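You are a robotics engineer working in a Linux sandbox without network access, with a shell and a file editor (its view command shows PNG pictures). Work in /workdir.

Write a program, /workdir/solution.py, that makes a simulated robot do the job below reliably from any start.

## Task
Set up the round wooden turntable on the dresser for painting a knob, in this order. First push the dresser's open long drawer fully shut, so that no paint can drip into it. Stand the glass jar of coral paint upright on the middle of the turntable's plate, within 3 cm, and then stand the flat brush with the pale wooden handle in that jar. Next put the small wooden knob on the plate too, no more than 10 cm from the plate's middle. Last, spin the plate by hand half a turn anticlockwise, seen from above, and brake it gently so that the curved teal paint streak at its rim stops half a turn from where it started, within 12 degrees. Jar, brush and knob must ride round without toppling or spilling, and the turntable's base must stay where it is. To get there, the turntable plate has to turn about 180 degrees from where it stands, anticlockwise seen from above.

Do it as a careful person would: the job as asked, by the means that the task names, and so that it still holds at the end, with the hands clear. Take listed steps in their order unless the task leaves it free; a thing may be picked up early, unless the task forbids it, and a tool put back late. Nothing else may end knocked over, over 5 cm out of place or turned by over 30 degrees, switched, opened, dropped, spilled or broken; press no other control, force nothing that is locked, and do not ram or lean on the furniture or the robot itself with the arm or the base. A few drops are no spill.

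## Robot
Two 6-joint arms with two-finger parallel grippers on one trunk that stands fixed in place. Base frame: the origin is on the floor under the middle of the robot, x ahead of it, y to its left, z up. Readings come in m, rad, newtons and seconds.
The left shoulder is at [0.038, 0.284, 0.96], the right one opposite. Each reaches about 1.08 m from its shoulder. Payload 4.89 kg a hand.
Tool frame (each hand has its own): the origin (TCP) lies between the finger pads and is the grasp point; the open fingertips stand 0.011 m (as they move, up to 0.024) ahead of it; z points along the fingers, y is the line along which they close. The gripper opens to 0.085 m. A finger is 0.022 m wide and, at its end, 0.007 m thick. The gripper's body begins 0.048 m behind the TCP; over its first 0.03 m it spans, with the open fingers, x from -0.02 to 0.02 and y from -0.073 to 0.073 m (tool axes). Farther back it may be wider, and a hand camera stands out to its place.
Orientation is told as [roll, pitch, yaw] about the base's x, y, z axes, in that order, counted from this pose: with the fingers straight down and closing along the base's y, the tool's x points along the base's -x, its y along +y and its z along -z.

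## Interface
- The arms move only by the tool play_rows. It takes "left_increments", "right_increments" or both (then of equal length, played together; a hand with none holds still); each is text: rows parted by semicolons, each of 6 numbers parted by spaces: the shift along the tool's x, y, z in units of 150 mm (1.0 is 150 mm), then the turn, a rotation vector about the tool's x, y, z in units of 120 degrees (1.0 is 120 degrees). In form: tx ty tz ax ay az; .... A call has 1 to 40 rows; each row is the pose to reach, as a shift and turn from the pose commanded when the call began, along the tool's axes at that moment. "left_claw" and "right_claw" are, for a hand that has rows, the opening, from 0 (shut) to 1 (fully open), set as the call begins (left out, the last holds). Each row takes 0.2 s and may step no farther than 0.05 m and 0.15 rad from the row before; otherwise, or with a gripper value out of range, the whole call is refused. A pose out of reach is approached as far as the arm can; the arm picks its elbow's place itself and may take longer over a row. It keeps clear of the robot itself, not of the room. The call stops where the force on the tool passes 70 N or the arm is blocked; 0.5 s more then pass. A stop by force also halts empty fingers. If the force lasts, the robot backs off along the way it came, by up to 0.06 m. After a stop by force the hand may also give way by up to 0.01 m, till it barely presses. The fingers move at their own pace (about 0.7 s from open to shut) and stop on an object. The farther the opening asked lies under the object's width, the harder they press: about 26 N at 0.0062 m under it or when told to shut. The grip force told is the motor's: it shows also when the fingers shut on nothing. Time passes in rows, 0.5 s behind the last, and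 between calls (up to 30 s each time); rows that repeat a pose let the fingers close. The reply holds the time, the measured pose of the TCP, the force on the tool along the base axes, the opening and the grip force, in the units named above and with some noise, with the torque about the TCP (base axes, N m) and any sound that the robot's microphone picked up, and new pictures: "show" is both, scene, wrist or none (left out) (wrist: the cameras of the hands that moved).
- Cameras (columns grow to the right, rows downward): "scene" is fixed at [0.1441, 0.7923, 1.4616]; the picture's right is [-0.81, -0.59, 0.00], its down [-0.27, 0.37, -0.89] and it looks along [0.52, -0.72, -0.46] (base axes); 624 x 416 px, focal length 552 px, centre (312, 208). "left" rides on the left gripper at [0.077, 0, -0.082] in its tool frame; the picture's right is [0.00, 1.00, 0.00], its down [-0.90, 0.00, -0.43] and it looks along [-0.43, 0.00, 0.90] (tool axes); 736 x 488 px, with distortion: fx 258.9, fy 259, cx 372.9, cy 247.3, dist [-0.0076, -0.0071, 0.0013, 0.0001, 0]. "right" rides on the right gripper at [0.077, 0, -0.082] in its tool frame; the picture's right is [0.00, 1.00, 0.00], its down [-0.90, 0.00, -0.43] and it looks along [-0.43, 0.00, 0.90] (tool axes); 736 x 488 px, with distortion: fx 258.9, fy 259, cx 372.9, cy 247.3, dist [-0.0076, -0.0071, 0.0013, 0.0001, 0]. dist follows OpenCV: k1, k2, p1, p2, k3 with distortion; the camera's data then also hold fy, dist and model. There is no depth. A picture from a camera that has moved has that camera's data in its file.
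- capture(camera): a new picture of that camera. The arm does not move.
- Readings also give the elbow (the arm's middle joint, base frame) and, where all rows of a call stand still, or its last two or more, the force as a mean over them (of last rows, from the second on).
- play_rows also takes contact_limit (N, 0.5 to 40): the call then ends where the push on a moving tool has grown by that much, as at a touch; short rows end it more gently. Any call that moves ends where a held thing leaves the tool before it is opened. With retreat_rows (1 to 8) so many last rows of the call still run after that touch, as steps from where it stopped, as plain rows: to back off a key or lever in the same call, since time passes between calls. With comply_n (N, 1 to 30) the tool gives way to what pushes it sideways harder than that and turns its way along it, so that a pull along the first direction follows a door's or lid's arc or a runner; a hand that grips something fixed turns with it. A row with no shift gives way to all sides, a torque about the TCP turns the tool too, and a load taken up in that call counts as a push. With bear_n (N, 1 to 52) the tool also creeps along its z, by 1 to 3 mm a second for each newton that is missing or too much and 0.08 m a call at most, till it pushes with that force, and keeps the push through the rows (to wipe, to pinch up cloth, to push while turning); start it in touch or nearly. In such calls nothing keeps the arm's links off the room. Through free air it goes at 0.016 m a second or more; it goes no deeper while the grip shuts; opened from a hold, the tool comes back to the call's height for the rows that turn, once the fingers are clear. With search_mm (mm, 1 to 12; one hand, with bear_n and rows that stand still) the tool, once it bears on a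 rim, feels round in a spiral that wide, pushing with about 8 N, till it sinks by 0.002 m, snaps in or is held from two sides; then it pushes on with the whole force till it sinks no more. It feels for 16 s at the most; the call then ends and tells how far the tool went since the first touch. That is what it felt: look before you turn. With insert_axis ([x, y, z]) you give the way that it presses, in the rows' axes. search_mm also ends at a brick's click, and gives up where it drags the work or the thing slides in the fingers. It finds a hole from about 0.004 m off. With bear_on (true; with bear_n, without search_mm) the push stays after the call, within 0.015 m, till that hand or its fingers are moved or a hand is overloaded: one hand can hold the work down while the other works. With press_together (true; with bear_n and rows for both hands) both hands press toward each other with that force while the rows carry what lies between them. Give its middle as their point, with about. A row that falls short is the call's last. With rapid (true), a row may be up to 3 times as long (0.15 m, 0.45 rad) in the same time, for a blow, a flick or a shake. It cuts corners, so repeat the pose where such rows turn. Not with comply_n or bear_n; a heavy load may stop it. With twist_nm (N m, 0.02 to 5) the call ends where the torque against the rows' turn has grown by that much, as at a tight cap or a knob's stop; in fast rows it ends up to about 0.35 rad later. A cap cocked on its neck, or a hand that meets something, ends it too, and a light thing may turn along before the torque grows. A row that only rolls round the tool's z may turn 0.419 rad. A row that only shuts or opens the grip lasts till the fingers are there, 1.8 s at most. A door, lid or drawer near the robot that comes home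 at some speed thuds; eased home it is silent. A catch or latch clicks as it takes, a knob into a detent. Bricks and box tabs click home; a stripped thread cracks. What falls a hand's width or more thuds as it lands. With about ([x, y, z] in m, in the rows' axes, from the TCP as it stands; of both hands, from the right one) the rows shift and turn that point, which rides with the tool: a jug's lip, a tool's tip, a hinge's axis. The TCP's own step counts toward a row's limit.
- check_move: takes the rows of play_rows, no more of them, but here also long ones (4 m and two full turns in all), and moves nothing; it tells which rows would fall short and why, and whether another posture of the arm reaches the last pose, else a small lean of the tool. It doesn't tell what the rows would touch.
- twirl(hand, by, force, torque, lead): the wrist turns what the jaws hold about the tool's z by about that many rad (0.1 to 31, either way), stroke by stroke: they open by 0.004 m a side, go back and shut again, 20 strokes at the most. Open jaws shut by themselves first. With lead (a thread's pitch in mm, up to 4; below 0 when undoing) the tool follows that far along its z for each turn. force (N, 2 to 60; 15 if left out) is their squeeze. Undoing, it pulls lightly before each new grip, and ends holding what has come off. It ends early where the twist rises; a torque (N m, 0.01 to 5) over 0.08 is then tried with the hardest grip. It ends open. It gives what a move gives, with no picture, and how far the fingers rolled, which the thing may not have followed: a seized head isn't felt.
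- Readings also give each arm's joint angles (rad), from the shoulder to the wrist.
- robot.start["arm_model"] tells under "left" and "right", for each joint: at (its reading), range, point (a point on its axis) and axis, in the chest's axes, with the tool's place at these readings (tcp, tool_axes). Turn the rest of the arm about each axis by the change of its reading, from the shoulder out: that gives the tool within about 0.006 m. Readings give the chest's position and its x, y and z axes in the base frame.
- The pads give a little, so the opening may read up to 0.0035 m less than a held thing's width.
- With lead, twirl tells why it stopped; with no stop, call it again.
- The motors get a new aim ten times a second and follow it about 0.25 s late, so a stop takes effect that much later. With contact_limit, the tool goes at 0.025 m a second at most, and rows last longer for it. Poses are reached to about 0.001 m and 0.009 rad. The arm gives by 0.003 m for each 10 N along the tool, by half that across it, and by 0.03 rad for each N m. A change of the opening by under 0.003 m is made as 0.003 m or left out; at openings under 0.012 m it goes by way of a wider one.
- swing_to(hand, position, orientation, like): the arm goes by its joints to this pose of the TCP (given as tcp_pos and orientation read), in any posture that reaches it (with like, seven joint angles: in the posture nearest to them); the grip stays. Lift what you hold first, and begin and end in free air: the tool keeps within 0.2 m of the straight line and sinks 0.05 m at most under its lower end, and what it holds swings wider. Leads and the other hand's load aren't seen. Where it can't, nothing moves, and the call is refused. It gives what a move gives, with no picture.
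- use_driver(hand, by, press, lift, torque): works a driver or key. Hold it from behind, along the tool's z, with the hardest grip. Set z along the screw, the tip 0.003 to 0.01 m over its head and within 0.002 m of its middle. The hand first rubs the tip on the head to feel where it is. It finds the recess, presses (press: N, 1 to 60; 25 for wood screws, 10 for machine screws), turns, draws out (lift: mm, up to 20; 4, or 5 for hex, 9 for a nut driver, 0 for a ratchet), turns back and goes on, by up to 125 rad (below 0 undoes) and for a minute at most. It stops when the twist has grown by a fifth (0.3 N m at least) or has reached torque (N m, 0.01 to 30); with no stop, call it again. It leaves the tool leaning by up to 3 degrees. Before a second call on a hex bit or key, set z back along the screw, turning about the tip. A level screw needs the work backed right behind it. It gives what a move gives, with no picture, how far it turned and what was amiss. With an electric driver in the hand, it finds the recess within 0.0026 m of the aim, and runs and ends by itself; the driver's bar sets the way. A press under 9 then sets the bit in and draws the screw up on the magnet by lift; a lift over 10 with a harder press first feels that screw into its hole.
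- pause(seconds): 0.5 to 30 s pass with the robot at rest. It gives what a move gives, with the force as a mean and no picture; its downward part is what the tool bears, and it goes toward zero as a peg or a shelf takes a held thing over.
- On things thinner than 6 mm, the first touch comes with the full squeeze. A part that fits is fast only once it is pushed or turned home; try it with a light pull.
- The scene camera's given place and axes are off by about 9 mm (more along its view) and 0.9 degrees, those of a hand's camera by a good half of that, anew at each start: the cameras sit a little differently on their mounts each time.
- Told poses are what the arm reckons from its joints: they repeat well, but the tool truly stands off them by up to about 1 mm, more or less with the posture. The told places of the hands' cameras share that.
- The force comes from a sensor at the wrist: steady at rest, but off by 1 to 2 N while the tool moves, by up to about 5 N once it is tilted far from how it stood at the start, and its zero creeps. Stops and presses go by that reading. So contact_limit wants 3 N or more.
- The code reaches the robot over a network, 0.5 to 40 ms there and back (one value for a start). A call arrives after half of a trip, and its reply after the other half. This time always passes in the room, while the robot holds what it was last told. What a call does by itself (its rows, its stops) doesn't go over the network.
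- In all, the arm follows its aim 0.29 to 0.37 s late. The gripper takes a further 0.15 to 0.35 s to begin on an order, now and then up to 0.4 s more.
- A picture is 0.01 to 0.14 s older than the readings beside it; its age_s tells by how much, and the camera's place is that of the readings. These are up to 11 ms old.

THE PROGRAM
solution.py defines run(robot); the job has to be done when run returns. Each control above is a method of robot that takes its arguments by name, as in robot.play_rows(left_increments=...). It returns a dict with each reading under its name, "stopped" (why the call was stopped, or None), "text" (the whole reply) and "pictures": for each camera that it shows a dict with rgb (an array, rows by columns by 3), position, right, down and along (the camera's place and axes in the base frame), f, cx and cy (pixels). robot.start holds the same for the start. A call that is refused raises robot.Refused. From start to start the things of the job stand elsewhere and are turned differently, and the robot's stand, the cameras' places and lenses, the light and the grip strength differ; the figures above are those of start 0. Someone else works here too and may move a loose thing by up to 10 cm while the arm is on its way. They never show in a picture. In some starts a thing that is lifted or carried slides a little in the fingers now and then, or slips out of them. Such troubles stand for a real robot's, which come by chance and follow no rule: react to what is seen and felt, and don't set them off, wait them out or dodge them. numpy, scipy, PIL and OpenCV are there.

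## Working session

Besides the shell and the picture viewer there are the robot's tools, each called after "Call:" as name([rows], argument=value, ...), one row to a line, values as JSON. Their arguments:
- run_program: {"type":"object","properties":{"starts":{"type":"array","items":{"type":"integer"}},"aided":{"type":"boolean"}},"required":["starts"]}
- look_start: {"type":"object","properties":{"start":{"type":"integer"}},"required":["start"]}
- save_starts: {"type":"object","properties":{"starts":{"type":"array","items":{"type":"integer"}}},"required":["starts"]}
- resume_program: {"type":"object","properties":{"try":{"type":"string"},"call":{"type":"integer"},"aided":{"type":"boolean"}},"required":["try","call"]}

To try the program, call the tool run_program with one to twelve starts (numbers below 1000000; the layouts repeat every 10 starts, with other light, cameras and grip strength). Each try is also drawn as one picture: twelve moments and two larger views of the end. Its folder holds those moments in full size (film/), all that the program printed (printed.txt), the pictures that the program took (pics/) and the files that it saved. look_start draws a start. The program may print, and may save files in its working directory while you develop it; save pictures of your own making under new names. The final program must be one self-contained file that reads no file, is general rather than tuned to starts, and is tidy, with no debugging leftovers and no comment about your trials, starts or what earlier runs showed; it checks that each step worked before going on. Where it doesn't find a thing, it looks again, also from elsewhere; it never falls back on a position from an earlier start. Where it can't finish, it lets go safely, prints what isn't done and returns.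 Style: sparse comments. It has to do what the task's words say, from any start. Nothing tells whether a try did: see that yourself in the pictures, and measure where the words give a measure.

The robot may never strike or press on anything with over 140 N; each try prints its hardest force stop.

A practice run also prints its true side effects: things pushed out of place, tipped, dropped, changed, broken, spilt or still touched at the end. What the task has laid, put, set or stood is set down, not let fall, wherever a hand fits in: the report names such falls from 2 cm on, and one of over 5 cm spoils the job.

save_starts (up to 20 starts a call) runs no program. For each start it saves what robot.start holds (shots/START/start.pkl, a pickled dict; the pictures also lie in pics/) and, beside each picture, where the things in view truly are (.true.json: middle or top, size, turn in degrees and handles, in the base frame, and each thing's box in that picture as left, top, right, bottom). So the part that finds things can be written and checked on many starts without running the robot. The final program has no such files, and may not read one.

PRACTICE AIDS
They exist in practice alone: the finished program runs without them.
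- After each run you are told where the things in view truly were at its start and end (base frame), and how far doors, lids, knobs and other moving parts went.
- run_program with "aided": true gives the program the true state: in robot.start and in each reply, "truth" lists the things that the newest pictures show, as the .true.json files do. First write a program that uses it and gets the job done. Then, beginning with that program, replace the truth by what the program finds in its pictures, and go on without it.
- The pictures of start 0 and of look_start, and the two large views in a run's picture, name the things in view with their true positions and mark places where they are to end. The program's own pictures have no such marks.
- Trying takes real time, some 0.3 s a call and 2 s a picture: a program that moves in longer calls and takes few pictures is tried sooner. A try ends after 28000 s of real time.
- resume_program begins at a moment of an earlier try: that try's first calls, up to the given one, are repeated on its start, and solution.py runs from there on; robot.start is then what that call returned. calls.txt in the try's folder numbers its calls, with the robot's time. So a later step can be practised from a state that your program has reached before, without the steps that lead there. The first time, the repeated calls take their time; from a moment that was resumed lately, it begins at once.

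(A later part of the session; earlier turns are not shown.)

Call:
run_program(starts=[5210,5321,5432,5543,5654,5765,5876,5987,6098,6109], aided=false)

```text
start 5210: the program ran to its end; ended at 221 s after 125 calls; force stops 0; side effects: none; picture: runs/018_start5210/film.png
truly, at the start (base frame, m): middle dresser drawer middle [0.688, 0.0, 0.544], slid to 0.1 (shut 0.0, open 0.3); mixing jar middle [1.026, 0.295, 0.948], turned 147.0 degrees; turntable top [0.71, 0.0, 0.941], turned -90.0 degrees; flat brush middle [0.97, -0.151, 0.913], turned -37.0 degrees; wooden knob middle [0.769, 0.457, 0.92], turned -159.0 degrees; turntable plate middle [0.71, 0.0, 0.933], turned to -0.0 degrees (shut 0.0, open 360.0)
truly, at the end (base frame, m): middle dresser drawer middle [0.788, 0.0, 0.544], slid to -0.0 (shut 0.0, open 0.3); mixing jar middle [0.712, -0.002, 0.984], turned -67.0 degrees; turntable top [0.71, 0.0, 0.941], turned 91.0 degrees; flat brush middle [0.679, -0.017, 1.035], turned 21.0 degrees; wooden knob middle [0.776, -0.042, 0.956], turned -14.0 degrees; turntable plate middle [0.71, 0.0, 0.933], turned to 180.9 degrees (shut 0.0, open 360.0)
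truly, parts that move: middle dresser drawer slides from 0 (shut) to 300 (open) mm: 100 at the start, -0 to 100 on the way, -0 at the end; turntable plate turns from 0 (shut) to 360 (open) degrees: -0 at the start, -0.1 to 181 on the way, 180.9 at the end; left top drawer pull turns from 0 (shut) to 100 (open) degrees: 0 at the start, 0 to 0 on the way, 0 at the end; right top drawer pull turns from 0 (shut) to 100 (open) degrees: 0 at the start, 0 to 0 on the way, 0 at the end; left top dresser drawer slides from 0 (shut) to 300 (open) mm: 0 at the start, 0 to 0 on the way, 0 at the end; right top dresser drawer slides from 0 (shut) to 300 (open) mm: 0 at the start, 0 to 0 on the way, 0 at the end; right middle drawer pull turns from 0 (shut) to 100 (open) degrees: 0 at the start, 0 to 0 on the way, 0 at the end; bottom dresser drawer slides from 0 (shut) to 300 (open) mm: 0 at the start, 0 to 0 on the way, 0 at the end
Done: look over the dresser
Done: shut the drawer
Done: stand the jar on the plate
Done: stand the brush in the jar
Done: put the knob on the plate
Done: spin the plate half a turn
Done: see that jar, brush and knob still stand

start 5321: the program ran to its end; ended at 274 s after 145 calls; force stops 0; side effects: none; picture: runs/018_start5321/film.png
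truly, at the start (base frame, m): middle dresser drawer middle [0.688, -0.05, 0.544], slid to 0.1 (shut 0.0, open 0.3); mixing jar middle [0.947, 0.307, 0.948], turned 175.0 degrees; turntable top [0.71, -0.05, 0.941], turned -90.0 degrees; flat brush middle [0.902, -0.049, 0.913], turned -71.0 degrees; wooden knob middle [0.887, 0.108, 0.92], turned -32.0 degrees; turntable plate middle [0.71, -0.05, 0.933], turned to -0.0 degrees (shut 0.0, open 360.0)
truly, at the end (base frame, m): middle dresser drawer middle [0.788, -0.05, 0.544], slid to -0.0 (shut 0.0, open 0.3); mixing jar middle [0.71, -0.051, 0.984], turned -34.0 degrees; turntable top [0.71, -0.05, 0.941], turned 89.0 degrees; flat brush middle [0.678, -0.035, 1.034], turned -27.0 degrees; wooden knob middle [0.774, -0.098, 0.956], turned 132.0 degrees; turntable plate middle [0.71, -0.05, 0.933], turned to 179.5 degrees (shut 0.0, open 360.0)
truly, parts that move: middle dresser drawer slides from 0 (shut) to 300 (open) mm: 100 at the start, -0 to 100 on the way, -0 at the end; turntable plate turns from 0 (shut) to 360 (open) degrees: -0 at the start, -0 to 179.5 on the way, 179.5 at the end; left top drawer pull turns from 0 (shut) to 100 (open) degrees: 0 at the start, 0 to 0 on the way, 0 at the end; right top drawer pull turns from 0 (shut) to 100 (open) degrees: 0 at the start, 0 to 0 on the way, 0 at the end; left top dresser drawer slides from 0 (shut) to 300 (open) mm: 0 at the start, 0 to 0 on the way, 0 at the end; right top dresser drawer slides from 0 (shut) to 300 (open) mm: 0 at the start, 0 to 0 on the way, 0 at the end; right middle drawer pull turns from 0 (shut) to 100 (open) degrees: 0 at the start, 0 to 0.1 on the way, 0 at the end; left middle drawer pull turns from 0 (shut) to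 100 (open) degrees: 0 at the start, 0 to 0.1 on the way, 0 at the end
Done: look over the dresser
Done: shut the drawer
Done: stand the jar on the plate
Done: stand the brush in the jar
Done: put the knob on the plate
Done: spin the plate half a turn
Done: see that jar, brush and knob still stand

start 5432: the program ran to its end; ended at 228 s after 124 calls; force stops 0; side effects: none; picture: runs/018_start5432/film.png
truly, at the start (base frame, m): middle dresser drawer middle [0.738, 0.0, 0.544], slid to 0.1 (shut 0.0, open 0.3); mixing jar middle [0.871, 0.457, 0.948], turned -95.0 degrees; turntable top [0.76, 0.0, 0.941], turned -90.0 degrees; flat brush middle [0.87, -0.179, 0.913], turned -16.0 degrees; wooden knob middle [0.684, 0.327, 0.92], turned -23.0 degrees; turntable plate middle [0.76, 0.0, 0.933], turned to -0.0 degrees (shut 0.0, open 360.0)
truly, at the end (base frame, m): middle dresser drawer middle [0.838, 0.0, 0.544], slid to -0.0 (shut 0.0, open 0.3); mixing jar middle [0.76, -0.001, 0.984], turned 49.0 degrees; turntable top [0.76, 0.0, 0.941], turned 90.0 degrees; flat brush middle [0.731, -0.023, 1.034], turned 38.0 degrees; wooden knob middle [0.827, -0.042, 0.956], turned 134.0 degrees; turntable plate middle [0.76, 0.0, 0.933], turned to 180.2 degrees (shut 0.0, open 360.0)
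truly, parts that move: middle dresser drawer slides from 0 (shut) to 300 (open) mm: 100 at the start, -0 to 100 on the way, -0 at the end; turntable plate turns from 0 (shut) to 360 (open) degrees: -0 at the start, -0 to 180.2 on the way, 180.2 at the end; right top drawer pull turns from 0 (shut) to 100 (open) degrees: 0 at the start, 0 to 0 on the way, 0 at the end; left top drawer pull turns from 0 (shut) to 100 (open) degrees: 0 at the start, 0 to 0 on the way, 0 at the end; right top dresser drawer slides from 0 (shut) to 300 (open) mm: 0 at the start, 0 to 0 on the way, 0 at the end; left top dresser drawer slides from 0 (shut) to 300 (open) mm: 0 at the start, 0 to 0 on the way, 0 at the end; left middle drawer pull turns from 0 (shut) to 100 (open) degrees: 0 at the start, 0 to 0.1 on the way, 0 at the end; right middle drawer pull turns from 0 (shut) to 100 (open) degrees: 0 at the start, 0 to 0.1 on the way, 0 at the end
Done: look over the dresser
Done: shut the drawer
Done: stand the jar on the plate
Done: stand the brush in the jar
Done: put the knob on the plate
Done: spin the plate half a turn
Done: see that jar, brush and knob still stand

start 5543: the program ran to its end; ended at 238 s after 131 calls; force stops 0; side effects: none; picture: runs/018_start5543/film.png
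truly, at the start (base frame, m): middle dresser drawer middle [0.738, 0.0, 0.544], slid to 0.1 (shut 0.0, open 0.3); mixing jar middle [0.833, 0.479, 0.948], turned 74.0 degrees; turntable top [0.76, 0.0, 0.941], turned -90.0 degrees; flat brush middle [0.812, -0.23, 0.913], turned 0.0 degrees; wooden knob middle [0.755, 0.226, 0.92], turned 65.0 degrees; turntable plate middle [0.76, 0.0, 0.933], turned to -0.0 degrees (shut 0.0, open 360.0)
truly, at the end (base frame, m): middle dresser drawer middle [0.838, 0.0, 0.544], slid to -0.0 (shut 0.0, open 0.3); mixing jar middle [0.759, -0.001, 0.984], turned -142.0 degrees; turntable top [0.76, 0.0, 0.941], turned 90.0 degrees; flat brush middle [0.73, -0.024, 1.034], turned 37.0 degrees; wooden knob middle [0.826, -0.042, 0.956], turned -131.0 degrees; turntable plate middle [0.76, 0.0, 0.933], turned to 180.0 degrees (shut 0.0, open 360.0)
truly, parts that move: middle dresser drawer slides from 0 (shut) to 300 (open) mm: 100 at the start, -0 to 100 on the way, -0 at the end; turntable plate turns from 0 (shut) to 360 (open) degrees: -0 at the start, -0 to 180.1 on the way, 180 at the end; left top drawer pull turns from 0 (shut) to 100 (open) degrees: 0 at the start, 0 to 0 on the way, 0 at the end; right top drawer pull turns from 0 (shut) to 100 (open) degrees: 0 at the start, 0 to 0 on the way, 0 at the end; right top dresser drawer slides from 0 (shut) to 300 (open) mm: 0 at the start, 0 to 0 on the way, 0 at the end; left top dresser drawer slides from 0 (shut) to 300 (open) mm: 0 at the start, 0 to 0 on the way, 0 at the end; left middle drawer pull turns from 0 (shut) to 100 (open) degrees: 0 at the start, 0 to 0 on the way, 0 at the end; right middle drawer pull turns from 0 (shut) to 100 (open) degrees: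 0 at the start, 0 to 0 on the way, 0 at the end
Done: look over the dresser
Done: shut the drawer
Done: stand the jar on the plate
Done: stand the brush in the jar
Done: put the knob on the plate
Done: spin the plate half a turn
Done: see that jar, brush and knob still stand

start 5654: the program ran to its end; ended at 232 s after 125 calls; force stops 0; side effects: none; picture: runs/018_start5654/film.png
truly, at the start (base frame, m): middle dresser drawer middle [0.688, 0.05, 0.544], slid to 0.1 (shut 0.0, open 0.3); mixing jar middle [0.674, 0.35, 0.948], turned 131.0 degrees; turntable top [0.71, 0.05, 0.941], turned -90.0 degrees; flat brush middle [0.713, -0.146, 0.913], turned 0.0 degrees; wooden knob middle [0.745, 0.509, 0.92], turned -63.0 degrees; turntable plate middle [0.71, 0.05, 0.933], turned to -0.0 degrees (shut 0.0, open 360.0)
truly, at the end (base frame, m): middle dresser drawer middle [0.788, 0.05, 0.544], slid to -0.0 (shut 0.0, open 0.3); mixing jar middle [0.709, 0.05, 0.984], turned -74.0 degrees; turntable top [0.71, 0.05, 0.941], turned 90.0 degrees; flat brush middle [0.679, 0.07, 1.035], turned -36.0 degrees; wooden knob middle [0.778, 0.011, 0.956], turned 79.0 degrees; turntable plate middle [0.71, 0.05, 0.933], turned to 180.1 degrees (shut 0.0, open 360.0)
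truly, parts that move: middle dresser drawer slides from 0 (shut) to 300 (open) mm: 100 at the start, -0 to 100 on the way, -0 at the end; turntable plate turns from 0 (shut) to 360 (open) degrees: -0 at the start, -0 to 180.1 on the way, 180.1 at the end; right top drawer pull turns from 0 (shut) to 100 (open) degrees: 0 at the start, 0 to 0 on the way, 0 at the end; left top drawer pull turns from 0 (shut) to 100 (open) degrees: 0 at the start, 0 to 0 on the way, 0 at the end; right top dresser drawer slides from 0 (shut) to 300 (open) mm: 0 at the start, 0 to 0 on the way, 0 at the end; left top dresser drawer slides from 0 (shut) to 300 (open) mm: 0 at the start, 0 to 0 on the way, 0 at the end; right middle drawer pull turns from 0 (shut) to 100 (open) degrees: 0 at the start, 0 to 0 on the way, 0 at the end; left middle drawer pull turns from 0 (shut) to 100 (open) degrees: 0 at the start, 0 to 0 on the way, 0 at the end
Done: look over the dresser
Done: shut the drawer
Done: stand the jar on the plate
Done: stand the brush in the jar
Done: put the knob on the plate
Done: spin the plate half a turn
Done: see that jar, brush and knob still stand

start 5765: the program ran to its end; ended at 216 s after 99 calls; force stops 0; side effects: flat brush on the floor; picture: runs/018_start5765/film.png
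truly, at the start (base frame, m): middle dresser drawer middle [0.738, 0.0, 0.544], slid to 0.1 (shut 0.0, open 0.3); mixing jar middle [1.046, 0.356, 0.948], turned 51.0 degrees; turntable top [0.76, 0.0, 0.941], turned -90.0 degrees; flat brush middle [0.998, -0.147, 0.913], turned 163.0 degrees; wooden knob middle [0.764, 0.272, 0.92], turned 82.0 degrees; turntable plate middle [0.76, 0.0, 0.933], turned to -0.0 degrees (shut 0.0, open 360.0)
truly, at the end (base frame, m): middle dresser drawer middle [0.838, 0.0, 0.544], slid to -0.0 (shut 0.0, open 0.3); mixing jar middle [0.762, 0.001, 0.984], turned 22.0 degrees; turntable top [0.76, 0.0, 0.941], turned -89.0 degrees; flat brush middle [0.348, -0.573, 0.008], turned -153.0 degrees; wooden knob middle [0.764, 0.272, 0.92], turned 82.0 degrees; turntable plate middle [0.76, 0.0, 0.933], turned to 0.9 degrees (shut 0.0, open 360.0)
truly, parts that move: middle dresser drawer slides from 0 (shut) to 300 (open) mm: 100 at the start, -0 to 100 on the way, -0 at the end; turntable plate turns from 0 (shut) to 360 (open) degrees: -0 at the start, -0 to 0.9 on the way, 0.9 at the end; left top drawer pull turns from 0 (shut) to 100 (open) degrees: 0 at the start, 0 to 0 on the way, 0 at the end; right top drawer pull turns from 0 (shut) to 100 (open) degrees: 0 at the start, 0 to 0 on the way, 0 at the end; left top dresser drawer slides from 0 (shut) to 300 (open) mm: 0 at the start, 0 to 0 on the way, 0 at the end; right top dresser drawer slides from 0 (shut) to 300 (open) mm: 0 at the start, 0 to 0 on the way, 0 at the end; left middle drawer pull turns from 0 (shut) to 100 (open) degrees: 0 at the start, 0 to 0 on the way, 0 at the end; right middle drawer pull turns from 0 (shut) to 100 (open) degrees: 0 at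 the start, 0 to 0 on the way, 0 at the end
Done: look over the dresser
Done: shut the drawer
Done: stand the jar on the plate
Trying again: the brush slipped out of the fingers.
Stopped: the brush is nowhere to be seen. Not done: stand the brush in the jar; put the knob on the plate; spin the plate half a turn; see that jar, brush and knob still stand.

start 5876: the program ran to its end; ended at 250 s after 139 calls; force stops 0; side effects: none; picture: runs/018_start5876/film.png
truly, at the start (base frame, m): middle dresser drawer middle [0.638, 0.0, 0.544], slid to 0.1 (shut 0.0, open 0.3); mixing jar middle [0.803, 0.405, 0.948], turned 0.0 degrees; turntable top [0.66, 0.0, 0.941], turned -90.0 degrees; flat brush middle [0.836, -0.059, 0.913], turned -99.0 degrees; wooden knob middle [0.783, 0.316, 0.92], turned 74.0 degrees; turntable plate middle [0.66, 0.0, 0.933], turned to -0.0 degrees (shut 0.0, open 360.0)
truly, at the end (base frame, m): middle dresser drawer middle [0.738, 0.0, 0.544], slid to -0.0 (shut 0.0, open 0.3); mixing jar middle [0.66, -0.001, 0.984], turned 147.0 degrees; turntable top [0.66, 0.0, 0.941], turned 91.0 degrees; flat brush middle [0.633, -0.026, 1.034], turned 43.0 degrees; wooden knob middle [0.727, -0.045, 0.956], turned -131.0 degrees; turntable plate middle [0.66, 0.0, 0.933], turned to 181.4 degrees (shut 0.0, open 360.0)
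truly, parts that move: middle dresser drawer slides from 0 (shut) to 300 (open) mm: 100 at the start, -0 to 100 on the way, -0 at the end; turntable plate turns from 0 (shut) to 360 (open) degrees: -0 at the start, -0.1 to 181.4 on the way, 181.4 at the end; left top drawer pull turns from 0 (shut) to 100 (open) degrees: 0 at the start, 0 to 0 on the way, 0 at the end; right top drawer pull turns from 0 (shut) to 100 (open) degrees: 0 at the start, 0 to 0 on the way, 0 at the end; left top dresser drawer slides from 0 (shut) to 300 (open) mm: 0 at the start, 0 to 0 on the way, 0 at the end; right top dresser drawer slides from 0 (shut) to 300 (open) mm: 0 at the start, 0 to 0 on the way, 0 at the end; right middle drawer pull turns from 0 (shut) to 100 (open) degrees: 0 at the start, 0 to 0 on the way, 0 at the end; left middle drawer pull turns from 0 (shut) to 100 (open) degrees: 0 at the start, 0 to 0 on the way, 0 at the end
Done: look over the dresser
Done: shut the drawer
Done: stand the jar on the plate
Done: stand the brush in the jar
Done: put the knob on the plate
Done: spin the plate half a turn
Done: see that jar, brush and knob still stand

start 5987: the program ran to its end; ended at 231 s after 123 calls; force stops 0; side effects: none; picture: runs/018_start5987/film.png
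truly, at the start (base frame, m): middle dresser drawer middle [0.638, 0.0, 0.544], slid to 0.1 (shut 0.0, open 0.3); mixing jar middle [0.973, 0.345, 0.948], turned 10.0 degrees; turntable top [0.66, 0.0, 0.941], turned -90.0 degrees; flat brush middle [0.825, -0.138, 0.913], turned 94.0 degrees; wooden knob middle [0.895, 0.436, 0.92], turned -37.0 degrees; turntable plate middle [0.66, 0.0, 0.933], turned to -0.0 degrees (shut 0.0, open 360.0)
truly, at the end (base frame, m): middle dresser drawer middle [0.738, 0.0, 0.544], slid to -0.0 (shut 0.0, open 0.3); mixing jar middle [0.66, 0.0, 0.984], turned 157.0 degrees; turntable top [0.66, 0.0, 0.941], turned 88.0 degrees; flat brush middle [0.624, -0.006, 1.034], turned 9.0 degrees; wooden knob middle [0.724, -0.048, 0.956], turned 105.0 degrees; turntable plate middle [0.66, 0.0, 0.933], turned to 178.4 degrees (shut 0.0, open 360.0)
truly, parts that move: middle dresser drawer slides from 0 (shut) to 300 (open) mm: 100 at the start, -0 to 100 on the way, -0 at the end; turntable plate turns from 0 (shut) to 360 (open) degrees: -0 at the start, -0 to 178.5 on the way, 178.4 at the end; left top drawer pull turns from 0 (shut) to 100 (open) degrees: 0 at the start, 0 to 0 on the way, 0 at the end; right top drawer pull turns from 0 (shut) to 100 (open) degrees: 0 at the start, 0 to 0 on the way, 0 at the end; right top dresser drawer slides from 0 (shut) to 300 (open) mm: 0 at the start, 0 to 0 on the way, 0 at the end; left top dresser drawer slides from 0 (shut) to 300 (open) mm: 0 at the start, 0 to 0 on the way, 0 at the end; left middle drawer pull turns from 0 (shut) to 100 (open) degrees: 0 at the start, 0 to 0 on the way, 0 at the end; right middle drawer pull turns from 0 (shut) to 100 (open) degrees: 0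 at the start, 0 to 0 on the way, 0 at the end
Done: look over the dresser
Done: shut the drawer
Done: stand the jar on the plate
Done: stand the brush in the jar
Done: put the knob on the plate
Done: spin the plate half a turn
Done: see that jar, brush and knob still stand

start 6098: the program ran to its end; ended at 226 s after 125 calls; force stops 0; side effects: none; picture: runs/018_start6098/film.png
truly, at the start (base frame, m): middle dresser drawer middle [0.638, 0.0, 0.544], slid to 0.1 (shut 0.0, open 0.3); mixing jar middle [0.705, 0.398, 0.948], turned 122.0 degrees; turntable top [0.66, 0.0, 0.941], turned -90.0 degrees; flat brush middle [0.721, -0.185, 0.913], turned 174.0 degrees; wooden knob middle [0.61, 0.43, 0.92], turned 19.0 degrees; turntable plate middle [0.66, 0.0, 0.933], turned to -0.0 degrees (shut 0.0, open 360.0)
truly, at the end (base frame, m): middle dresser drawer middle [0.738, 0.0, 0.544], slid to -0.0 (shut 0.0, open 0.3); mixing jar middle [0.658, 0.001, 0.984], turned -93.0 degrees; turntable top [0.66, 0.0, 0.941], turned 88.0 degrees; flat brush middle [0.622, -0.003, 1.034], turned 7.0 degrees; wooden knob middle [0.723, -0.047, 0.956], turned 161.0 degrees; turntable plate middle [0.66, 0.0, 0.933], turned to 177.9 degrees (shut 0.0, open 360.0)
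truly, parts that move: middle dresser drawer slides from 0 (shut) to 300 (open) mm: 100 at the start, -0 to 100 on the way, -0 at the end; turntable plate turns from 0 (shut) to 360 (open) degrees: -0 at the start, -0.1 to 177.9 on the way, 177.9 at the end; right top drawer pull turns from 0 (shut) to 100 (open) degrees: 0 at the start, 0 to 0 on the way, 0 at the end; left top drawer pull turns from 0 (shut) to 100 (open) degrees: 0 at the start, 0 to 0 on the way, 0 at the end; right top dresser drawer slides from 0 (shut) to 300 (open) mm: 0 at the start, 0 to 0 on the way, 0 at the end; left top dresser drawer slides from 0 (shut) to 300 (open) mm: 0 at the start, 0 to 0 on the way, 0 at the end; left middle drawer pull turns from 0 (shut) to 100 (open) degrees: 0 at the start, 0 to 0 on the way, 0 at the end; right middle drawer pull turns from 0 (shut) to 100 (open) degrees: 0 at the start, 0 to 0 on the way, 0 at the end
Done: look over the dresser
Done: shut the drawer
Done: stand the jar on the plate
Done: stand the brush in the jar
Done: put the knob on the plate
Done: spin the plate half a turn
Done: see that jar, brush and knob still stand

start 6109: the program ran to its end; ended at 227 s after 125 calls; force stops 0; side effects: none; picture: runs/018_start6109/film.png
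truly, at the start (base frame, m): middle dresser drawer middle [0.688, 0.0, 0.544], slid to 0.1 (shut 0.0, open 0.3); mixing jar middle [0.805, 0.236, 0.948], turned -132.0 degrees; turntable top [0.71, 0.0, 0.941], turned -90.0 degrees; flat brush middle [0.768, -0.227, 0.913], turned -9.0 degrees; wooden knob middle [0.643, 0.463, 0.92], turned 59.0 degrees; turntable plate middle [0.71, 0.0, 0.933], turned to -0.0 degrees (shut 0.0, open 360.0)
truly, at the end (base frame, m): middle dresser drawer middle [0.788, 0.0, 0.544], slid to -0.0 (shut 0.0, open 0.3); mixing jar middle [0.702, 0.003, 0.984], turned 34.0 degrees; turntable top [0.71, 0.0, 0.941], turned 88.0 degrees; flat brush middle [0.674, 0.027, 1.034], turned -40.0 degrees; wooden knob middle [0.773, -0.05, 0.956], turned -160.0 degrees; turntable plate middle [0.71, 0.0, 0.933], turned to 178.4 degrees (shut 0.0, open 360.0)
truly, parts that move: middle dresser drawer slides from 0 (shut) to 300 (open) mm: 100 at the start, -0 to 100 on the way, -0 at the end; turntable plate turns from 0 (shut) to 360 (open) degrees: -0 at the start, -0 to 178.4 on the way, 178.4 at the end; left top drawer pull turns from 0 (shut) to 100 (open) degrees: 0 at the start, 0 to 0 on the way, 0 at the end; right top drawer pull turns from 0 (shut) to 100 (open) degrees: 0 at the start, 0 to 0 on the way, 0 at the end; left top dresser drawer slides from 0 (shut) to 300 (open) mm: 0 at the start, 0 to 0 on the way, 0 at the end; right top dresser drawer slides from 0 (shut) to 300 (open) mm: 0 at the start, 0 to 0 on the way, 0 at the end; right middle drawer pull turns from 0 (shut) to 100 (open) degrees: 0 at the start, 0 to 0.1 on the way, 0.1 at the end; left middle drawer pull turns from 0 (shut) to 100 (open) degrees: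 0.1 at the start, 0.1 to 0.1 on the way, 0.1 at the end
Done: look over the dresser
Done: shut the drawer
Done: stand the jar on the plate
Done: stand the brush in the jar
Done: put the knob on the plate
Done: spin the plate half a turn
Done: see that jar, brush and knob still stand
```

View /workdir/runs/018_start5765/film.png

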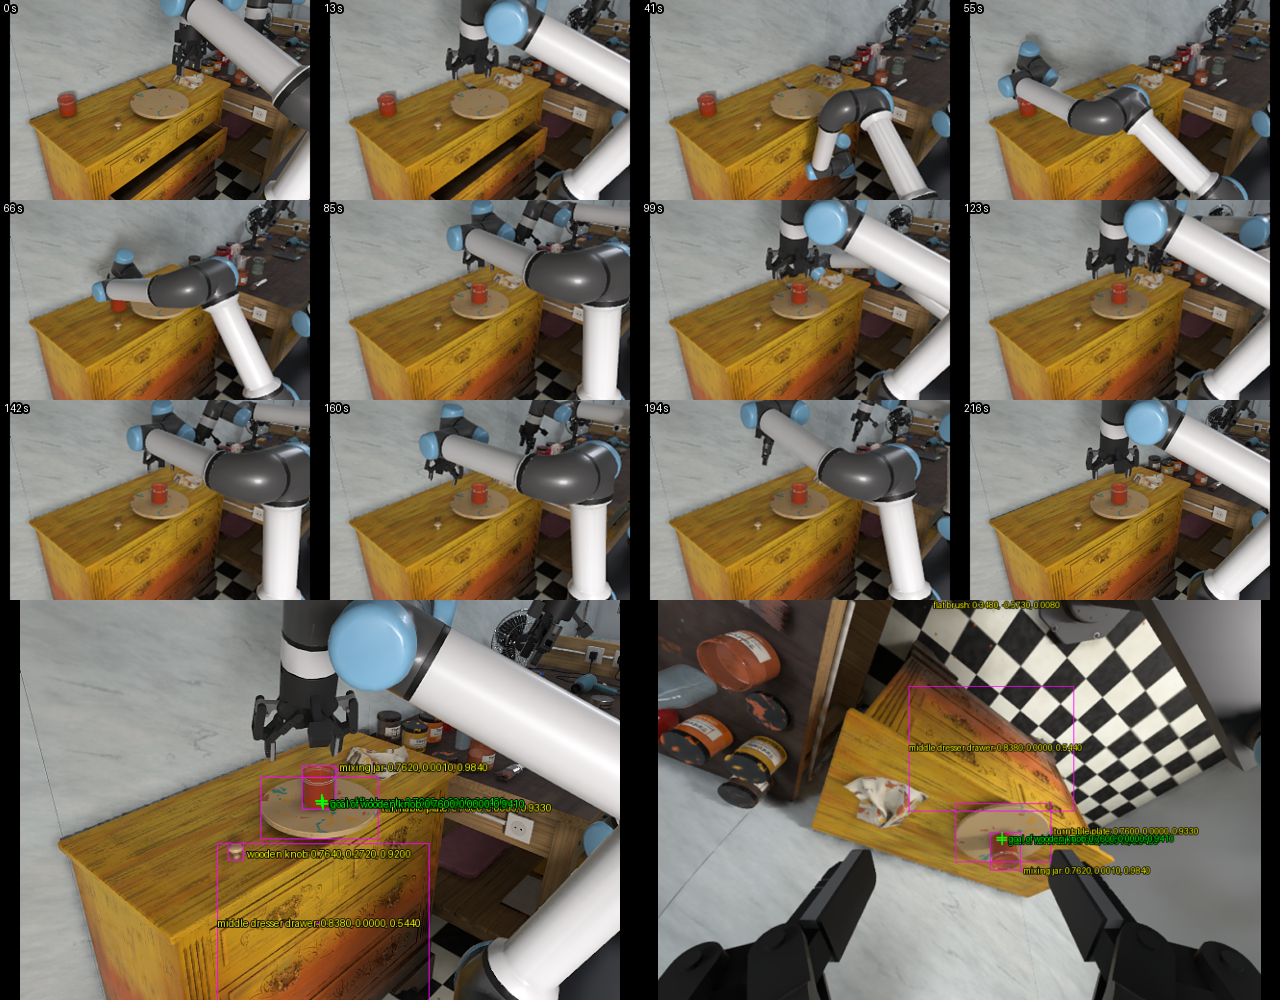

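```bash
cd /workdir; sed -n 40,100p runs/018_start5765/calls.txt | cut -c1-170; ls runs/018_start5765/pics runs/018_start5765/film; ls runs | grep -E "start[0-9]*5$"
```

```text
40 66.2 s play_rows
41 67.7 s play_rows
42 72.0 s play_rows
43 72.8 s play_rows
44 73.9 s play_rows
45 76.0 s play_rows
46 77.4 s play_rows
47 80.3 s play_rows
48 81.8 s play_rows
49 81.8 s capture
50 84.5 s play_rows
51 84.5 s capture
52 92.8 s play_rows
53 96.9 s play_rows
54 96.9 s capture
55 98.8 s play_rows
56 98.8 s capture
57 100.0 s play_rows
58 103.1 s play_rows
59 104.6 s play_rows
60 106.1 s play_rows
61 114.8 s play_rows
62 123.5 s play_rows
63 131.9 s play_rows
64 133.4 s play_rows
65 134.9 s play_rows
66 137.6 s play_rows
67 137.6 s capture
68 141.7 s play_rows
69 141.7 s capture
70 148.0 s play_rows
71 148.0 s capture
72 150.6 s play_rows
73 150.6 s capture
74 157.4 s play_rows
75 157.4 s capture
76 160.2 s play_rows
77 160.2 s capture
78 166.7 s play_rows
79 166.7 s capture
80 168.8 s play_rows
81 168.8 s capture
82 176.0 s play_rows
83 176.0 s capture
84 178.5 s play_rows
85 178.5 s capture
86 184.9 s play_rows
87 184.9 s capture
88 186.8 s play_rows
89 186.8 s capture
90 193.9 s play_rows
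91 193.9 s capture
92 196.4 s play_rows
93 196.4 s capture
94 203.7 s play_rows
95 203.7 s capture
96 206.2 s play_rows
97 206.2 s capture
98 213.4 s play_rows
99 215.5 s play_rows
runs/018_start5765/film:
00_0s.png
01_13s.png
02_41s.png
03_55s.png
04_66s.png
05_85s.png
06_99s.png
07_123s.png
08_142s.png
09_160s.png
10_194s.png
11_216s.png

runs/018_start5765/pics:
000_left.json
000_left.png
000_right.json
000_right.png
000_scene.json
000_scene.png
002_left.json
002_left.png
003_right.json
003_right.png
005_left.json
005_left.png
006_right.json
006_right.png
009_left.json
009_left.png
010_right.json
010_right.png
012_left.json
012_left.png
013_right.json
013_right.png
015_left.json
015_left.png
016_right.json
016_right.png
037_left.json
037_left.png
038_right.json
038_right.png
040_left.json
040_left.png
043_left.json
043_left.png
060_left.json
060_left.png
063_right.json
063_right.png
067_right.json
067_right.png
070_right.json
070_right.png
085_left.json
085_left.png
088_right.json
088_right.png
090_left.json
090_left.png
093_right.json
093_right.png
095_left.json
095_left.png
098_right.json
098_right.png
100_left.json
100_left.png
103_right.json
103_right.png
105_left.json
105_left.png
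108_right.json
108_right.png
110_left.json
110_left.png
112_right.json
112_right.png
115_left.json
115_left.png
117_right.json
117_right.png
119_left.json
119_left.png
122_right.json
122_right.png
004_start5
006_start5
009_start5
010_start15
010_start35
013_start5
014_start105
016_start115
016_start125
017_start135
018_start5765
```

```bash
cd /workdir && sed -n 811,1230p solution.py
```

```text
# ---------------------------------------------------------------- keeping clear

def box(frame, low, high):
    back, middle, half = inverse(frame), np.add(low, high) / 2, np.subtract(high, low) / 2

    def distance(points):
        d = np.abs(apply(back, points) - middle) - half
        return np.linalg.norm(np.maximum(d, 0), axis=1) + np.minimum(d.max(1), 0)
    return distance


def post(foot, radius, height):
    def distance(points):
        out = np.linalg.norm(points[:, :2] - foot[:2], axis=1) - radius
        up = np.abs(points[:, 2] - foot[2] - height / 2) - height / 2
        return np.hypot(np.maximum(out, 0), np.maximum(up, 0)) + np.minimum(np.maximum(out, up), 0)
    return distance


def beads(balls):
    return lambda points: (cdist(points, balls[:, :3]) - balls[:, 3]).min(1)


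def carried(T, balls):
    return np.column_stack([apply(T, balls[:, :3]), balls[:, 3]])


def chain(a, b, radius, count):
    return np.column_stack([np.linspace(a, b, count), np.full(count, radius)])


# Bodies as rows of x, y, z and radius.
BALLS = {
    "jar": np.array([[*p, 0.004] for p in round_shape((0.038, 0.004), (0.038, 0.04), (0.038, 0.081), count=16)]),
    "knob": np.array([[0, 0, 0.019, 0.017], [0, 0, 0.010, 0.010]]),
    "brush": np.vstack([chain((-0.099, 0, 0), (0.0, 0, 0), 0.008, 9)]
                       + [chain((0.02, y, 0), (0.099, y, 0), 0.008, 7) for y in (-0.012, 0.012)]),
}
PALM = np.array([(0, 0, -0.068, 0.022), (0, 0, -0.105, 0.044), (0, 0, -0.135, 0.044),
                 (0.084, 0, -0.095, 0.035), (0.055, 0, -0.122, 0.022)])


@functools.lru_cache(None)
def finger_balls(opening):
    tip, y = tip_ahead(opening), opening / 2
    side = [(x * wide, y + out, tip - back, r) for x in (-1, 1) for wide, out, back, r in
            ((0.008, 0.0045, 0.003, 0.003), (0.008, 0.005, 0.014, 0.004), (0.007, 0.009, 0.025, 0.006),
             (0.005, 0.014, 0.037, 0.009), (0.005, 0.022, 0.051, 0.009))]
    side += [(0, y + 0.015, -0.042, 0.018), (0, 0.03 + 0.6 * y, -0.063, 0.022)]
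    return np.vstack([side, np.multiply(side, (1, -1, 1, 1))])


def arm_balls(arm):
    """For each joint from the shoulder's lift on, the link that it moves."""
    p, n, z = arm.point, arm.axis[1], arm.tcp[:3, 2]
    upper_end = p[2] + n * ((p[1] - p[2]) @ n)
    return {1: np.vstack([chain((p[1] + upper_end) / 2, upper_end, 0.062, 4), [[*upper_end, 0.08]]]),
            2: np.vstack([[[*p[2], 0.075]], chain(p[2], p[3], 0.052, 8)]),
            3: chain(p[3] - 0.025 * unit(p[4] - p[3]), p[4], 0.057, 4),
            4: chain(p[4] - 0.015 * unit(arm.wrist - p[4]), arm.wrist, 0.057, 3),
            5: chain(arm.wrist - 0.025 * z, arm.wrist + 0.08 * z, 0.054, 3)}


class Planner:
    """Checks poses and paths of one hand, with its opening and load, against a set of solids."""

    def __init__(self, hand, solids, opening, load=np.zeros((0, 4))):
        self.hand, self.solids = hand, solids
        self.front = np.vstack([finger_balls(opening), load])

    def room(self, T, touching=(), q=None):
        """Least clearance at T, or -1 out of reach. Fingers and load may meet the solids named in touching."""
        q = self.hand.reach(T) if q is None else q
        if q is None:
            return -1.0
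        balls, n = np.vstack([carried(T, self.front), carried(T, PALM), self.hand.balls(q)]), len(self.front)
        return min((solid(balls[:, :3]) - balls[:, 3])[n if name in touching else 0:].min()
                   for name, solid in self.solids.items())

    def line(self, path, touching=(), wanted=0.0):
        """Least clearance along straight moves through path; gives up once it is under wanted."""
        least, before = 1.0, None
        for T in [path[0], *resample(path, 0.015, 0.1)]:
            q = self.hand.reach(T)
            if q is None or (before is not None and np.abs(q - before).max() > 0.5):
                return -1.0
            least, before = min(least, self.room(T, touching, q)), q
            if least < wanted:
                break
        return least

    def clears(self, path, under, growth=0.1):
        """Whether a load that is lifted off the solids named in under gets along path with a growing margin."""
        first = self.room(path[0], under) - 0.003
        return self.line(path, under, -0.04) > -0.04 and all(
            self.room(T, under) >= min(0.015, first + growth * gap(path[0], T)[0]) for T in resample(path, 0.012, 0.1))

    def route(self, start, goal):
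        """Poses of a free way from start to goal by the joints, or None."""
        hand, arm = self.hand, self.hand.arm
        first, last = arm.solve(start, arm.rest), hand.reach(goal)
        if first is None or last is None:
            return None
        at_first, at_last = self.room(start, q=first) - 0.003, self.room(goal) - 0.003

        def raised(T, up, back):
            return shifted(T, Z * up - back * heading(hand.toward(T[:3, 3])))

        def free(q):
            T = arm.forward(q)
            wanted = min(0.025, at_first + 0.2 * gap(T, start)[0], at_last + 0.2 * gap(T, goal)[0])
            return self.room(T, q=q) >= wanted

        ways = [[]]
        for by in ((0.05, 0.02), (0.12, 0.05), (0.2, 0.16)):
            ways += [[raised(start, *by)], [raised(goal, *by)], [raised(start, *by), raised(goal, *by)]]
        ways += [[hand.home], [raised(start, 0.12, 0.05), hand.home, raised(goal, 0.12, 0.05)]]
        for way in ways:
            stops = [first, *map(hand.reach, way), last]
            if any(q is None for q in stops):
                continue
            qs = [q for a, b in zip(stops, stops[1:])
                  for q in np.linspace(a, b, int(np.abs(b - a).max() / 0.05) + 2)[1:]]
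            if all(map(free, qs)):
                return [*map(arm.forward, qs[:-1]), goal]
        return None


# ---------------------------------------------------------------- hands

class Hand:
    """Moves one arm and keeps track of the pose it was last told."""

    def __init__(self, name, robot, readings, mounts):
        self.name, self.robot, self.readings, self.mounts = name, robot, readings, mounts
        chest = pose(Rotation.from_matrix(np.array(readings["chest axes"]).T).as_matrix(), readings["chest position"])
        self.arm = Arm(readings["arm_model"][name], chest)
        self.links = arm_balls(self.arm)
        self.side = 1 if name == "left" else -1
        self.home = tool((0.44, 0.38 * self.side, 1.3), deg(-35) * self.side, deg(20))
        self.aim, self.opening = self.tcp, 0.085
        self.holds, self.grip = None, None

    def read(self, key):
        return np.array(self.readings[f"{self.name}_{key}"])

    @property
    def tcp(self):
        R = Rotation.from_euler("xyz", self.read("orientation")).as_matrix()
        return pose(R @ FINGERS_DOWN, self.read("tcp_pos"))

    @property
    def joints(self):
        return self.read("joint angles")[Arm.REAL]

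    def toward(self, p):
        """The heading in which the fingers best lean to reach p."""
        return bearing(np.asarray(p) - self.arm.base) + deg(10) * self.side

    def reach(self, T):
        """Joint angles for T that keep away from the stretched elbow and the flat wrist."""
        q = self.arm.solve(T, self.arm.rest)
        return q if q is not None and q[2] > 0.24 and 0.3 < abs(q[4]) < 2.8 else None

    def balls(self, q):
        frames = self.arm.frames(q)
        return np.vstack([carried(frames[k], balls) for k, balls in self.links.items()])

    def covers(self):
        """Point sets that enclose the gripper."""
        y = float(self.read("opening")) / 2
        boxes = [(0.012, y + 0.011, -0.01, 0.026), (0.016, y + 0.035, -0.09, -0.01), (0.045, 0.045, -0.25, -0.07)]
        return [apply(self.aim, list(itertools.product((-x, x), (-y, y), z))) for x, y, *z in boxes]

    def body(self, T):
        q = self.arm.solve(T, self.arm.rest)
        gripper = carried(T, np.vstack([PALM, finger_balls(self.opening)]))
        return np.vstack([self.balls(self.joints if q is None else q), gripper])

    def rows(self, poses):
        steps = [inverse(self.aim) @ T for T in poses]
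        rows = [(*S[:3, 3] / 0.15, *rotvec(S[:3, :3]) / deg(120)) for S in steps]
        return "; ".join(" ".join(f"{v:.5f}" for v in row) for row in rows)

    def note(self, poses, stopped):
        """Update the aim after a call with these rows."""
        if not stopped:
            self.aim = poses[-1]
        elif "row's line" in stopped:
            here = self.tcp
            self.aim = min(resample([self.aim, *poses], 0.0004, 0.004), key=lambda T: np.dot(gap(T, here), (1, 0.02)))
        else:
            self.aim = self.tcp

    def play(self, poses, opening=None, **options):
        """Play poses as rows; returns why the arm stopped early, or None."""
        if opening is not None:
            self.opening = opening
            options[f"{self.name}_claw"] = opening / 0.085
        for i in range(0, len(poses), 40):
            part = poses[i:i + 40]
            reply = self.robot.play_rows(**{f"{self.name}_increments": self.rows(part)}, **options)
            self.readings.update(reply)
            self.note(part, reply["stopped"])
            if self.holds and ("left the tool" in (reply["stopped"] or "") or self.read("opening") < 0.002):
                raise Trouble(f"the {self.holds} slipped out of the fingers")
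            if reply["stopped"]:
                return reply["stopped"]
        return None

    def move(self, *path, step=0.04, opening=None, ease=False):
        """Move through free air."""
        self.settle(self.play(resample([self.aim, *path], step, 3.5 * step, ease), opening))

    def settle(self, stopped):
        off, turned = gap(self.aim, self.tcp)
        if stopped or off > 0.02 or turned > 0.1:
            self.play(resample([self.aim, self.tcp], 0.04, 0.12))
            raise Trouble(f"the {self.name} arm didn't get to its place ({stopped or 'out of reach'})")
        if off > 0.002 or turned > 0.012:
            self.aim = self.tcp

    def feel(self, *path, force=4, step=0.002):
        """Move along path until something is touched; returns whether it was."""
        return self.play(resample([self.aim, *path], step, 0.03), contact_limit=force) is not None

    def set_fingers(self, opening):
        self.play([self.aim], opening)
        return float(self.read("opening"))

    def look(self):
        reply = self.robot.capture(camera=self.name)
        return View(self.name, reply["pictures"][self.name], self.mounts, float(self.read("opening")))


def move_together(hands, goals):
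    count = max(len(resample([h.aim, g], 0.04, 0.12)) for h, g in zip(hands, goals))
    paths = [resample([h.aim, g], 0.04, 0.12, count=count) for h, g in zip(hands, goals)]
    reply = hands[0].robot.play_rows(**{f"{h.name}_increments": h.rows(p) for h, p in zip(hands, paths)})
    hands[0].readings.update(reply)
    for h, p in zip(hands, paths):
        h.note(p, reply["stopped"])
    for h in hands:
        h.settle(reply["stopped"])


# ---------------------------------------------------------------- ways to grip and to set down

# cost: how unwelcome the choice is; width: what the shut fingers should read; rise: the offset from
# which the open fingers come in.
Grip = collections.namedtuple("Grip", "cost pose width opening rise")
# legs lead from the grip to a pose over the place where the thing is set; away leads off from there.
Plan = collections.namedtuple("Plan", "cost hand grip place legs away")
# Degrees by which the fingers may lean, and by which they may turn from the arm's own heading.
TILTS, SWINGS = (10, 20, 30, 38, 45), (0, -25, 25, -50, 50, -80, 80)


def finger_drop(R, opening):
    """How far the lowest corner of the fingertips lies under the TCP."""
    return -tip_ahead(opening) * R[2, 2] + 0.011 * abs(R[2, 0]) + (opening / 2 + 0.004) * abs(R[2, 1])


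def grip_at(point, R, width, lowest):
    """Tool pose with the pads at point and the fingertips reaching down to the height lowest."""
    z = lowest + finger_drop(R, width)
    ahead = min((z - point[2]) / -R[2, 2], 0.016)
    return pose(R, [*(point[:2] - ahead * R[:2, 2]), z])


def jar_grips(hand, place):
    """The jar is as wide as the gripper opens, so it is pinched by its wall."""
    foot = place[:3, 3]
    for tilt, swing, side in itertools.product(TILTS, SWINGS, (1, -1)):
        yaw = hand.toward(foot) + deg(swing)
        wall = foot + side * 0.038 * heading(yaw + math.pi / 2) + Z * (JAR_HEIGHT - 0.016)
        G = grip_at(wall, tool(foot, yaw, deg(tilt))[:3, :3], 0.005, foot[2] + JAR_HEIGHT - 0.033)
        yield Grip(tilt / 30 + abs(swing) / 80, G, 0.006, 0.030, Z * 0.048)


def knob_grips(hand, place):
    """The fingers close across the head; at need a lying knob is also taken askew to its axis."""
    head, spot = apply(place, Z * 0.021), spot_under("knob", place)
    ways = [(abs(swing) / 80, head, hand.toward(head) + deg(swing)) for swing in (*SWINGS, -110, 110)]
    if abs(place[2, 2]) < 0.7:
        middle = np.array([*spot[:2], head[2]])
        ways = [(1.5 * (a % 180 > 0), middle if a % 180 else head, bearing(place[:3, 2]) + deg(a))
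                for a in range(0, 360, 30)]
    for (cost, point, yaw), tilt, roll, opening in itertools.product(ways, (1, *TILTS), (0, math.pi), (0.06, 0.046)):
        G = grip_at(point, tool(point, yaw, deg(tilt), roll)[:3, :3], 0.033, spot[2] + 0.003)
        yield Grip(cost + abs(tilt - 20) / 30 + (opening < 0.05) + roll / 6, G, 0.033, opening, Z * 0.045)


def brush_grips(place):
    """The fingers close across handle or ferrule, at stations given by x, width and cost."""
    stations = ((-0.045, 0.025, 0.0), (-0.02, 0.023, 0.2), (0.035, 0.036, 0.6), (0.052, 0.036, 0.8),
                (-0.085, 0.023, 1.2))
    for (x, width, cost), tilt, roll, spare in itertools.product(
            stations, (12, 0, 23, -12, 33, -23, 42, -33, -42), (0, math.pi), (0.022, 0.012)):
        R, point = place[:3, :3] @ tool((0, 0, 0), 0, deg(tilt), roll)[:3, :3], apply(place, x * X)
        G = grip_at(point, R, width, point[2] - BRUSH_THICK / 2 + 0.002)
        cost += abs(tilt - 10) / 50 + 0.5 * (spare < 0.02) + roll / 15
        yield Grip(cost, G, width, width + spare, 0.035 * R[:, 2] / R[2, 2])


GRIPS = {"jar": jar_grips, "knob": knob_grips, "brush": lambda _, place: brush_grips(place)}


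def approach(grip):
    """Poses from which the hand looks at the thing, first from farther off, and the grip itself."""
    near = shifted(grip.pose, grip.rise)
    return [shifted(near, -0.075 * near[:3, 2] - 0.025 * X), near, grip.pose]


def grip_room(planners, grips):
    """The most clearance that one of these grips leaves on its way in to a thing on the top."""
    return max(min(p.room(G, ("top",)) for G in approach(grip)) for p in planners for grip in grips)


def tightness(room):
    """Cost of a small clearance."""
    return math.inf if room < 0.002 else max(0.0, 0.03 / (room + 0.008) - 0.8)


def round_places(name, hand, place, grip, spots, tilt=0.0):
    """Places on the spots, each with its cost, at which a round thing's axis has about the given tilt."""
    closing, axis = grip.pose[:3, 1], place[:3, 2]
    tilted = lambda R: abs((R @ axis)[2] - math.cos(tilt)) < 0.05
    ways = [np.eye(3)] if tilted(np.eye(3)) and tilt else [
        turn(closing, wrap(wanted - angle_about(closing, Z, axis))) for wanted in {tilt, -tilt}]
    for R in filter(tilted, ways):
        fingers = R @ grip.pose[:3, 2]
        if fingers[2] > -0.6:
            continue
        for (cost, spot), swing in itertools.product(spots, (*SWINGS, -110, 110, -145, 145, 180)):
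            by = wrap(hand.toward(spot) + deg(swing) - bearing(fingers))
            yield cost + abs(swing) / 160 + abs(by) / 4, resting(name, turn(Z, by) @ R @ place[:3, :3], spot)


def brush_places(hand, jar):
    """The brush leans away from the gripper, so that it comes to rest on the rim and not in the palm."""
    for lean, swing in itertools.product((31, 24), range(-165, 181, 15)):
        azimuth = hand.toward(jar) + deg(swing)
        place = shifted(leaning_brush(jar, azimuth, deg(lean)), -0.004 * heading(azimuth))
        yield abs(lean - 31) / 10 + abs(swing) / 180, place


def descent(name, place):
    """Poses by which a thing comes down to just over its place; the brush enters the jar in the middle."""
    if not is_standing_brush(name, place):
        return [shifted(place, Z * 0.02), shifted(place, Z * 0.012)]
    inward = -0.018 * heading(bearing(place[:3, 0]))
    return [shifted(place, by) for by in (inward + Z * (JAR_HEIGHT + 0.03), inward + Z * 0.053, Z * 0.012)]


def lifts(start, outward):
    """Ways up from start: straight, or after drawing the thing out from under the plate's rim."""
    yield [shifted(start, Z * 0.045)]
    for by in (0.015, 0.025):
        yield [shifted(start, outward * by + Z * 0.002), shifted(start, outward * (by + 0.005) + Z * 0.045)]


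def level_paths(start, goal):
    """Ways from start to over goal that keep a thing upright and low: along, up and across."""
    low, over = shifted(start, Z * 0.012), shifted(goal, Z * 0.02)
    at = lambda s, z: shifted(blend(low, over, s), Z * (z - blend(low, over, s)[2, 3]))
    for up, flat in [*((0.02, s) for s in np.linspace(0.84, 0, 15)), (0.06, 0), (0.11, 0)]:
        height = max(goal[2, 3], start[2, 3]) + up
        yield [[low, at(flat, low[2, 3])], [at(flat, height)], [at(1, height), over]]


def brush_pushes(place):
    """Level pushes on the lying brush: the point of contact, its way and the poses the brush slides through."""
    contacts = [((-BRUSH_HALF, 0, 0), X), ((BRUSH_HALF, 0, 0), -X)]
    contacts += [((x, side * half, 0), -side * Y) for side in (1, -1)
                 for x, half in ((-0.09, 0.011), (-0.02, 0.012), (0.05, 0.018), (0.09, 0.02))]
    for (contact, inward), slant in itertools.product(contacts, (0, -0.5, 0.5)):
        step, slide = 0.01 * heading(bearing(place[:3, :3] @ inward) + slant), [place]
        for count in range(1, 9):
            lever = slide[-1][:3, :3] @ contact
            angle = cross(lever, step)[2] / (lever @ lever + BRUSH_HALF ** 2 / 3)
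            slide.append(pose(turn(Z, angle) @ slide[-1][:3, :3], slide[-1][:3, 3] + step - cross(Z * angle, lever)))
            if count in (3, 5, 8):
                yield apply(place, contact), count * step, slide[:]


# ---------------------------------------------------------------- the job

# Poses of the left hand for looking over the dresser: place, yaw, tilt and roll. The right one mirrors them.
SURVEY = [((0.44, 0.25, 1.24), 0, 20, 0), ((0.62, 0.20, 1.16), 20, 5, 0), ((0.70, 0.28, 1.17), 0, 15, 55),
          ((0.80, 0.22, 1.20), 0, 25, 0), ((0.58, 0.30, 1.10), -15, 50, 0)]
SECOND_SURVEY = [((0.52, 0.42, 1.22), -10, 10, 0), ((0.72, 0.40, 1.20), -30, 15, 0), ((0.74, 0.22, 1.24), 0, 15, -40),
                 ((0.40, 0.20, 1.15), 0, 5, 0)]
THINGS = ("jar", "brush", "knob")


def survey_pose(hand, place, yaw, tilt, roll):
    return tool(np.multiply(place, (1, hand.side, 1)), deg(yaw) * hand.side, deg(tilt), deg(roll) * hand.side)


class Scene:
    """What is known of the dresser and the things on it."""

    def __init__(self):
        self.top = self.plate = self.drawer = self.marks = None
        self.places, self.clutter = {}, np.zeros((0, 4))

    def make_out(self, views, z):
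        """Find the dresser, whose top lies at height z, and all on it; returns whether nothing is missing."""
        self.places, self.clutter, self.top = {}, np.zeros((0, 4)), find_top(views, z)
        self.plate = find_plate(views, self.top) if self.top else None
        if self.plate is None:
            return False
        self.drawer, self.marks = find_drawer(views, self.top), paint_marks(views, self.plate)
        found = self.locate("jar", views) and self.locate("brush", views)
        self.clutter = find_clutter(views, self.top, self.covers())
        return found and self.locate("knob", views, KNOB_ATTITUDES[:1]) and self.drawer is not None

    def covers(self, *without):
        """Point sets of the things that may hide others."""
        things = {name: apply(T, POINTS[name]) for name, T in self.places.items()}
```

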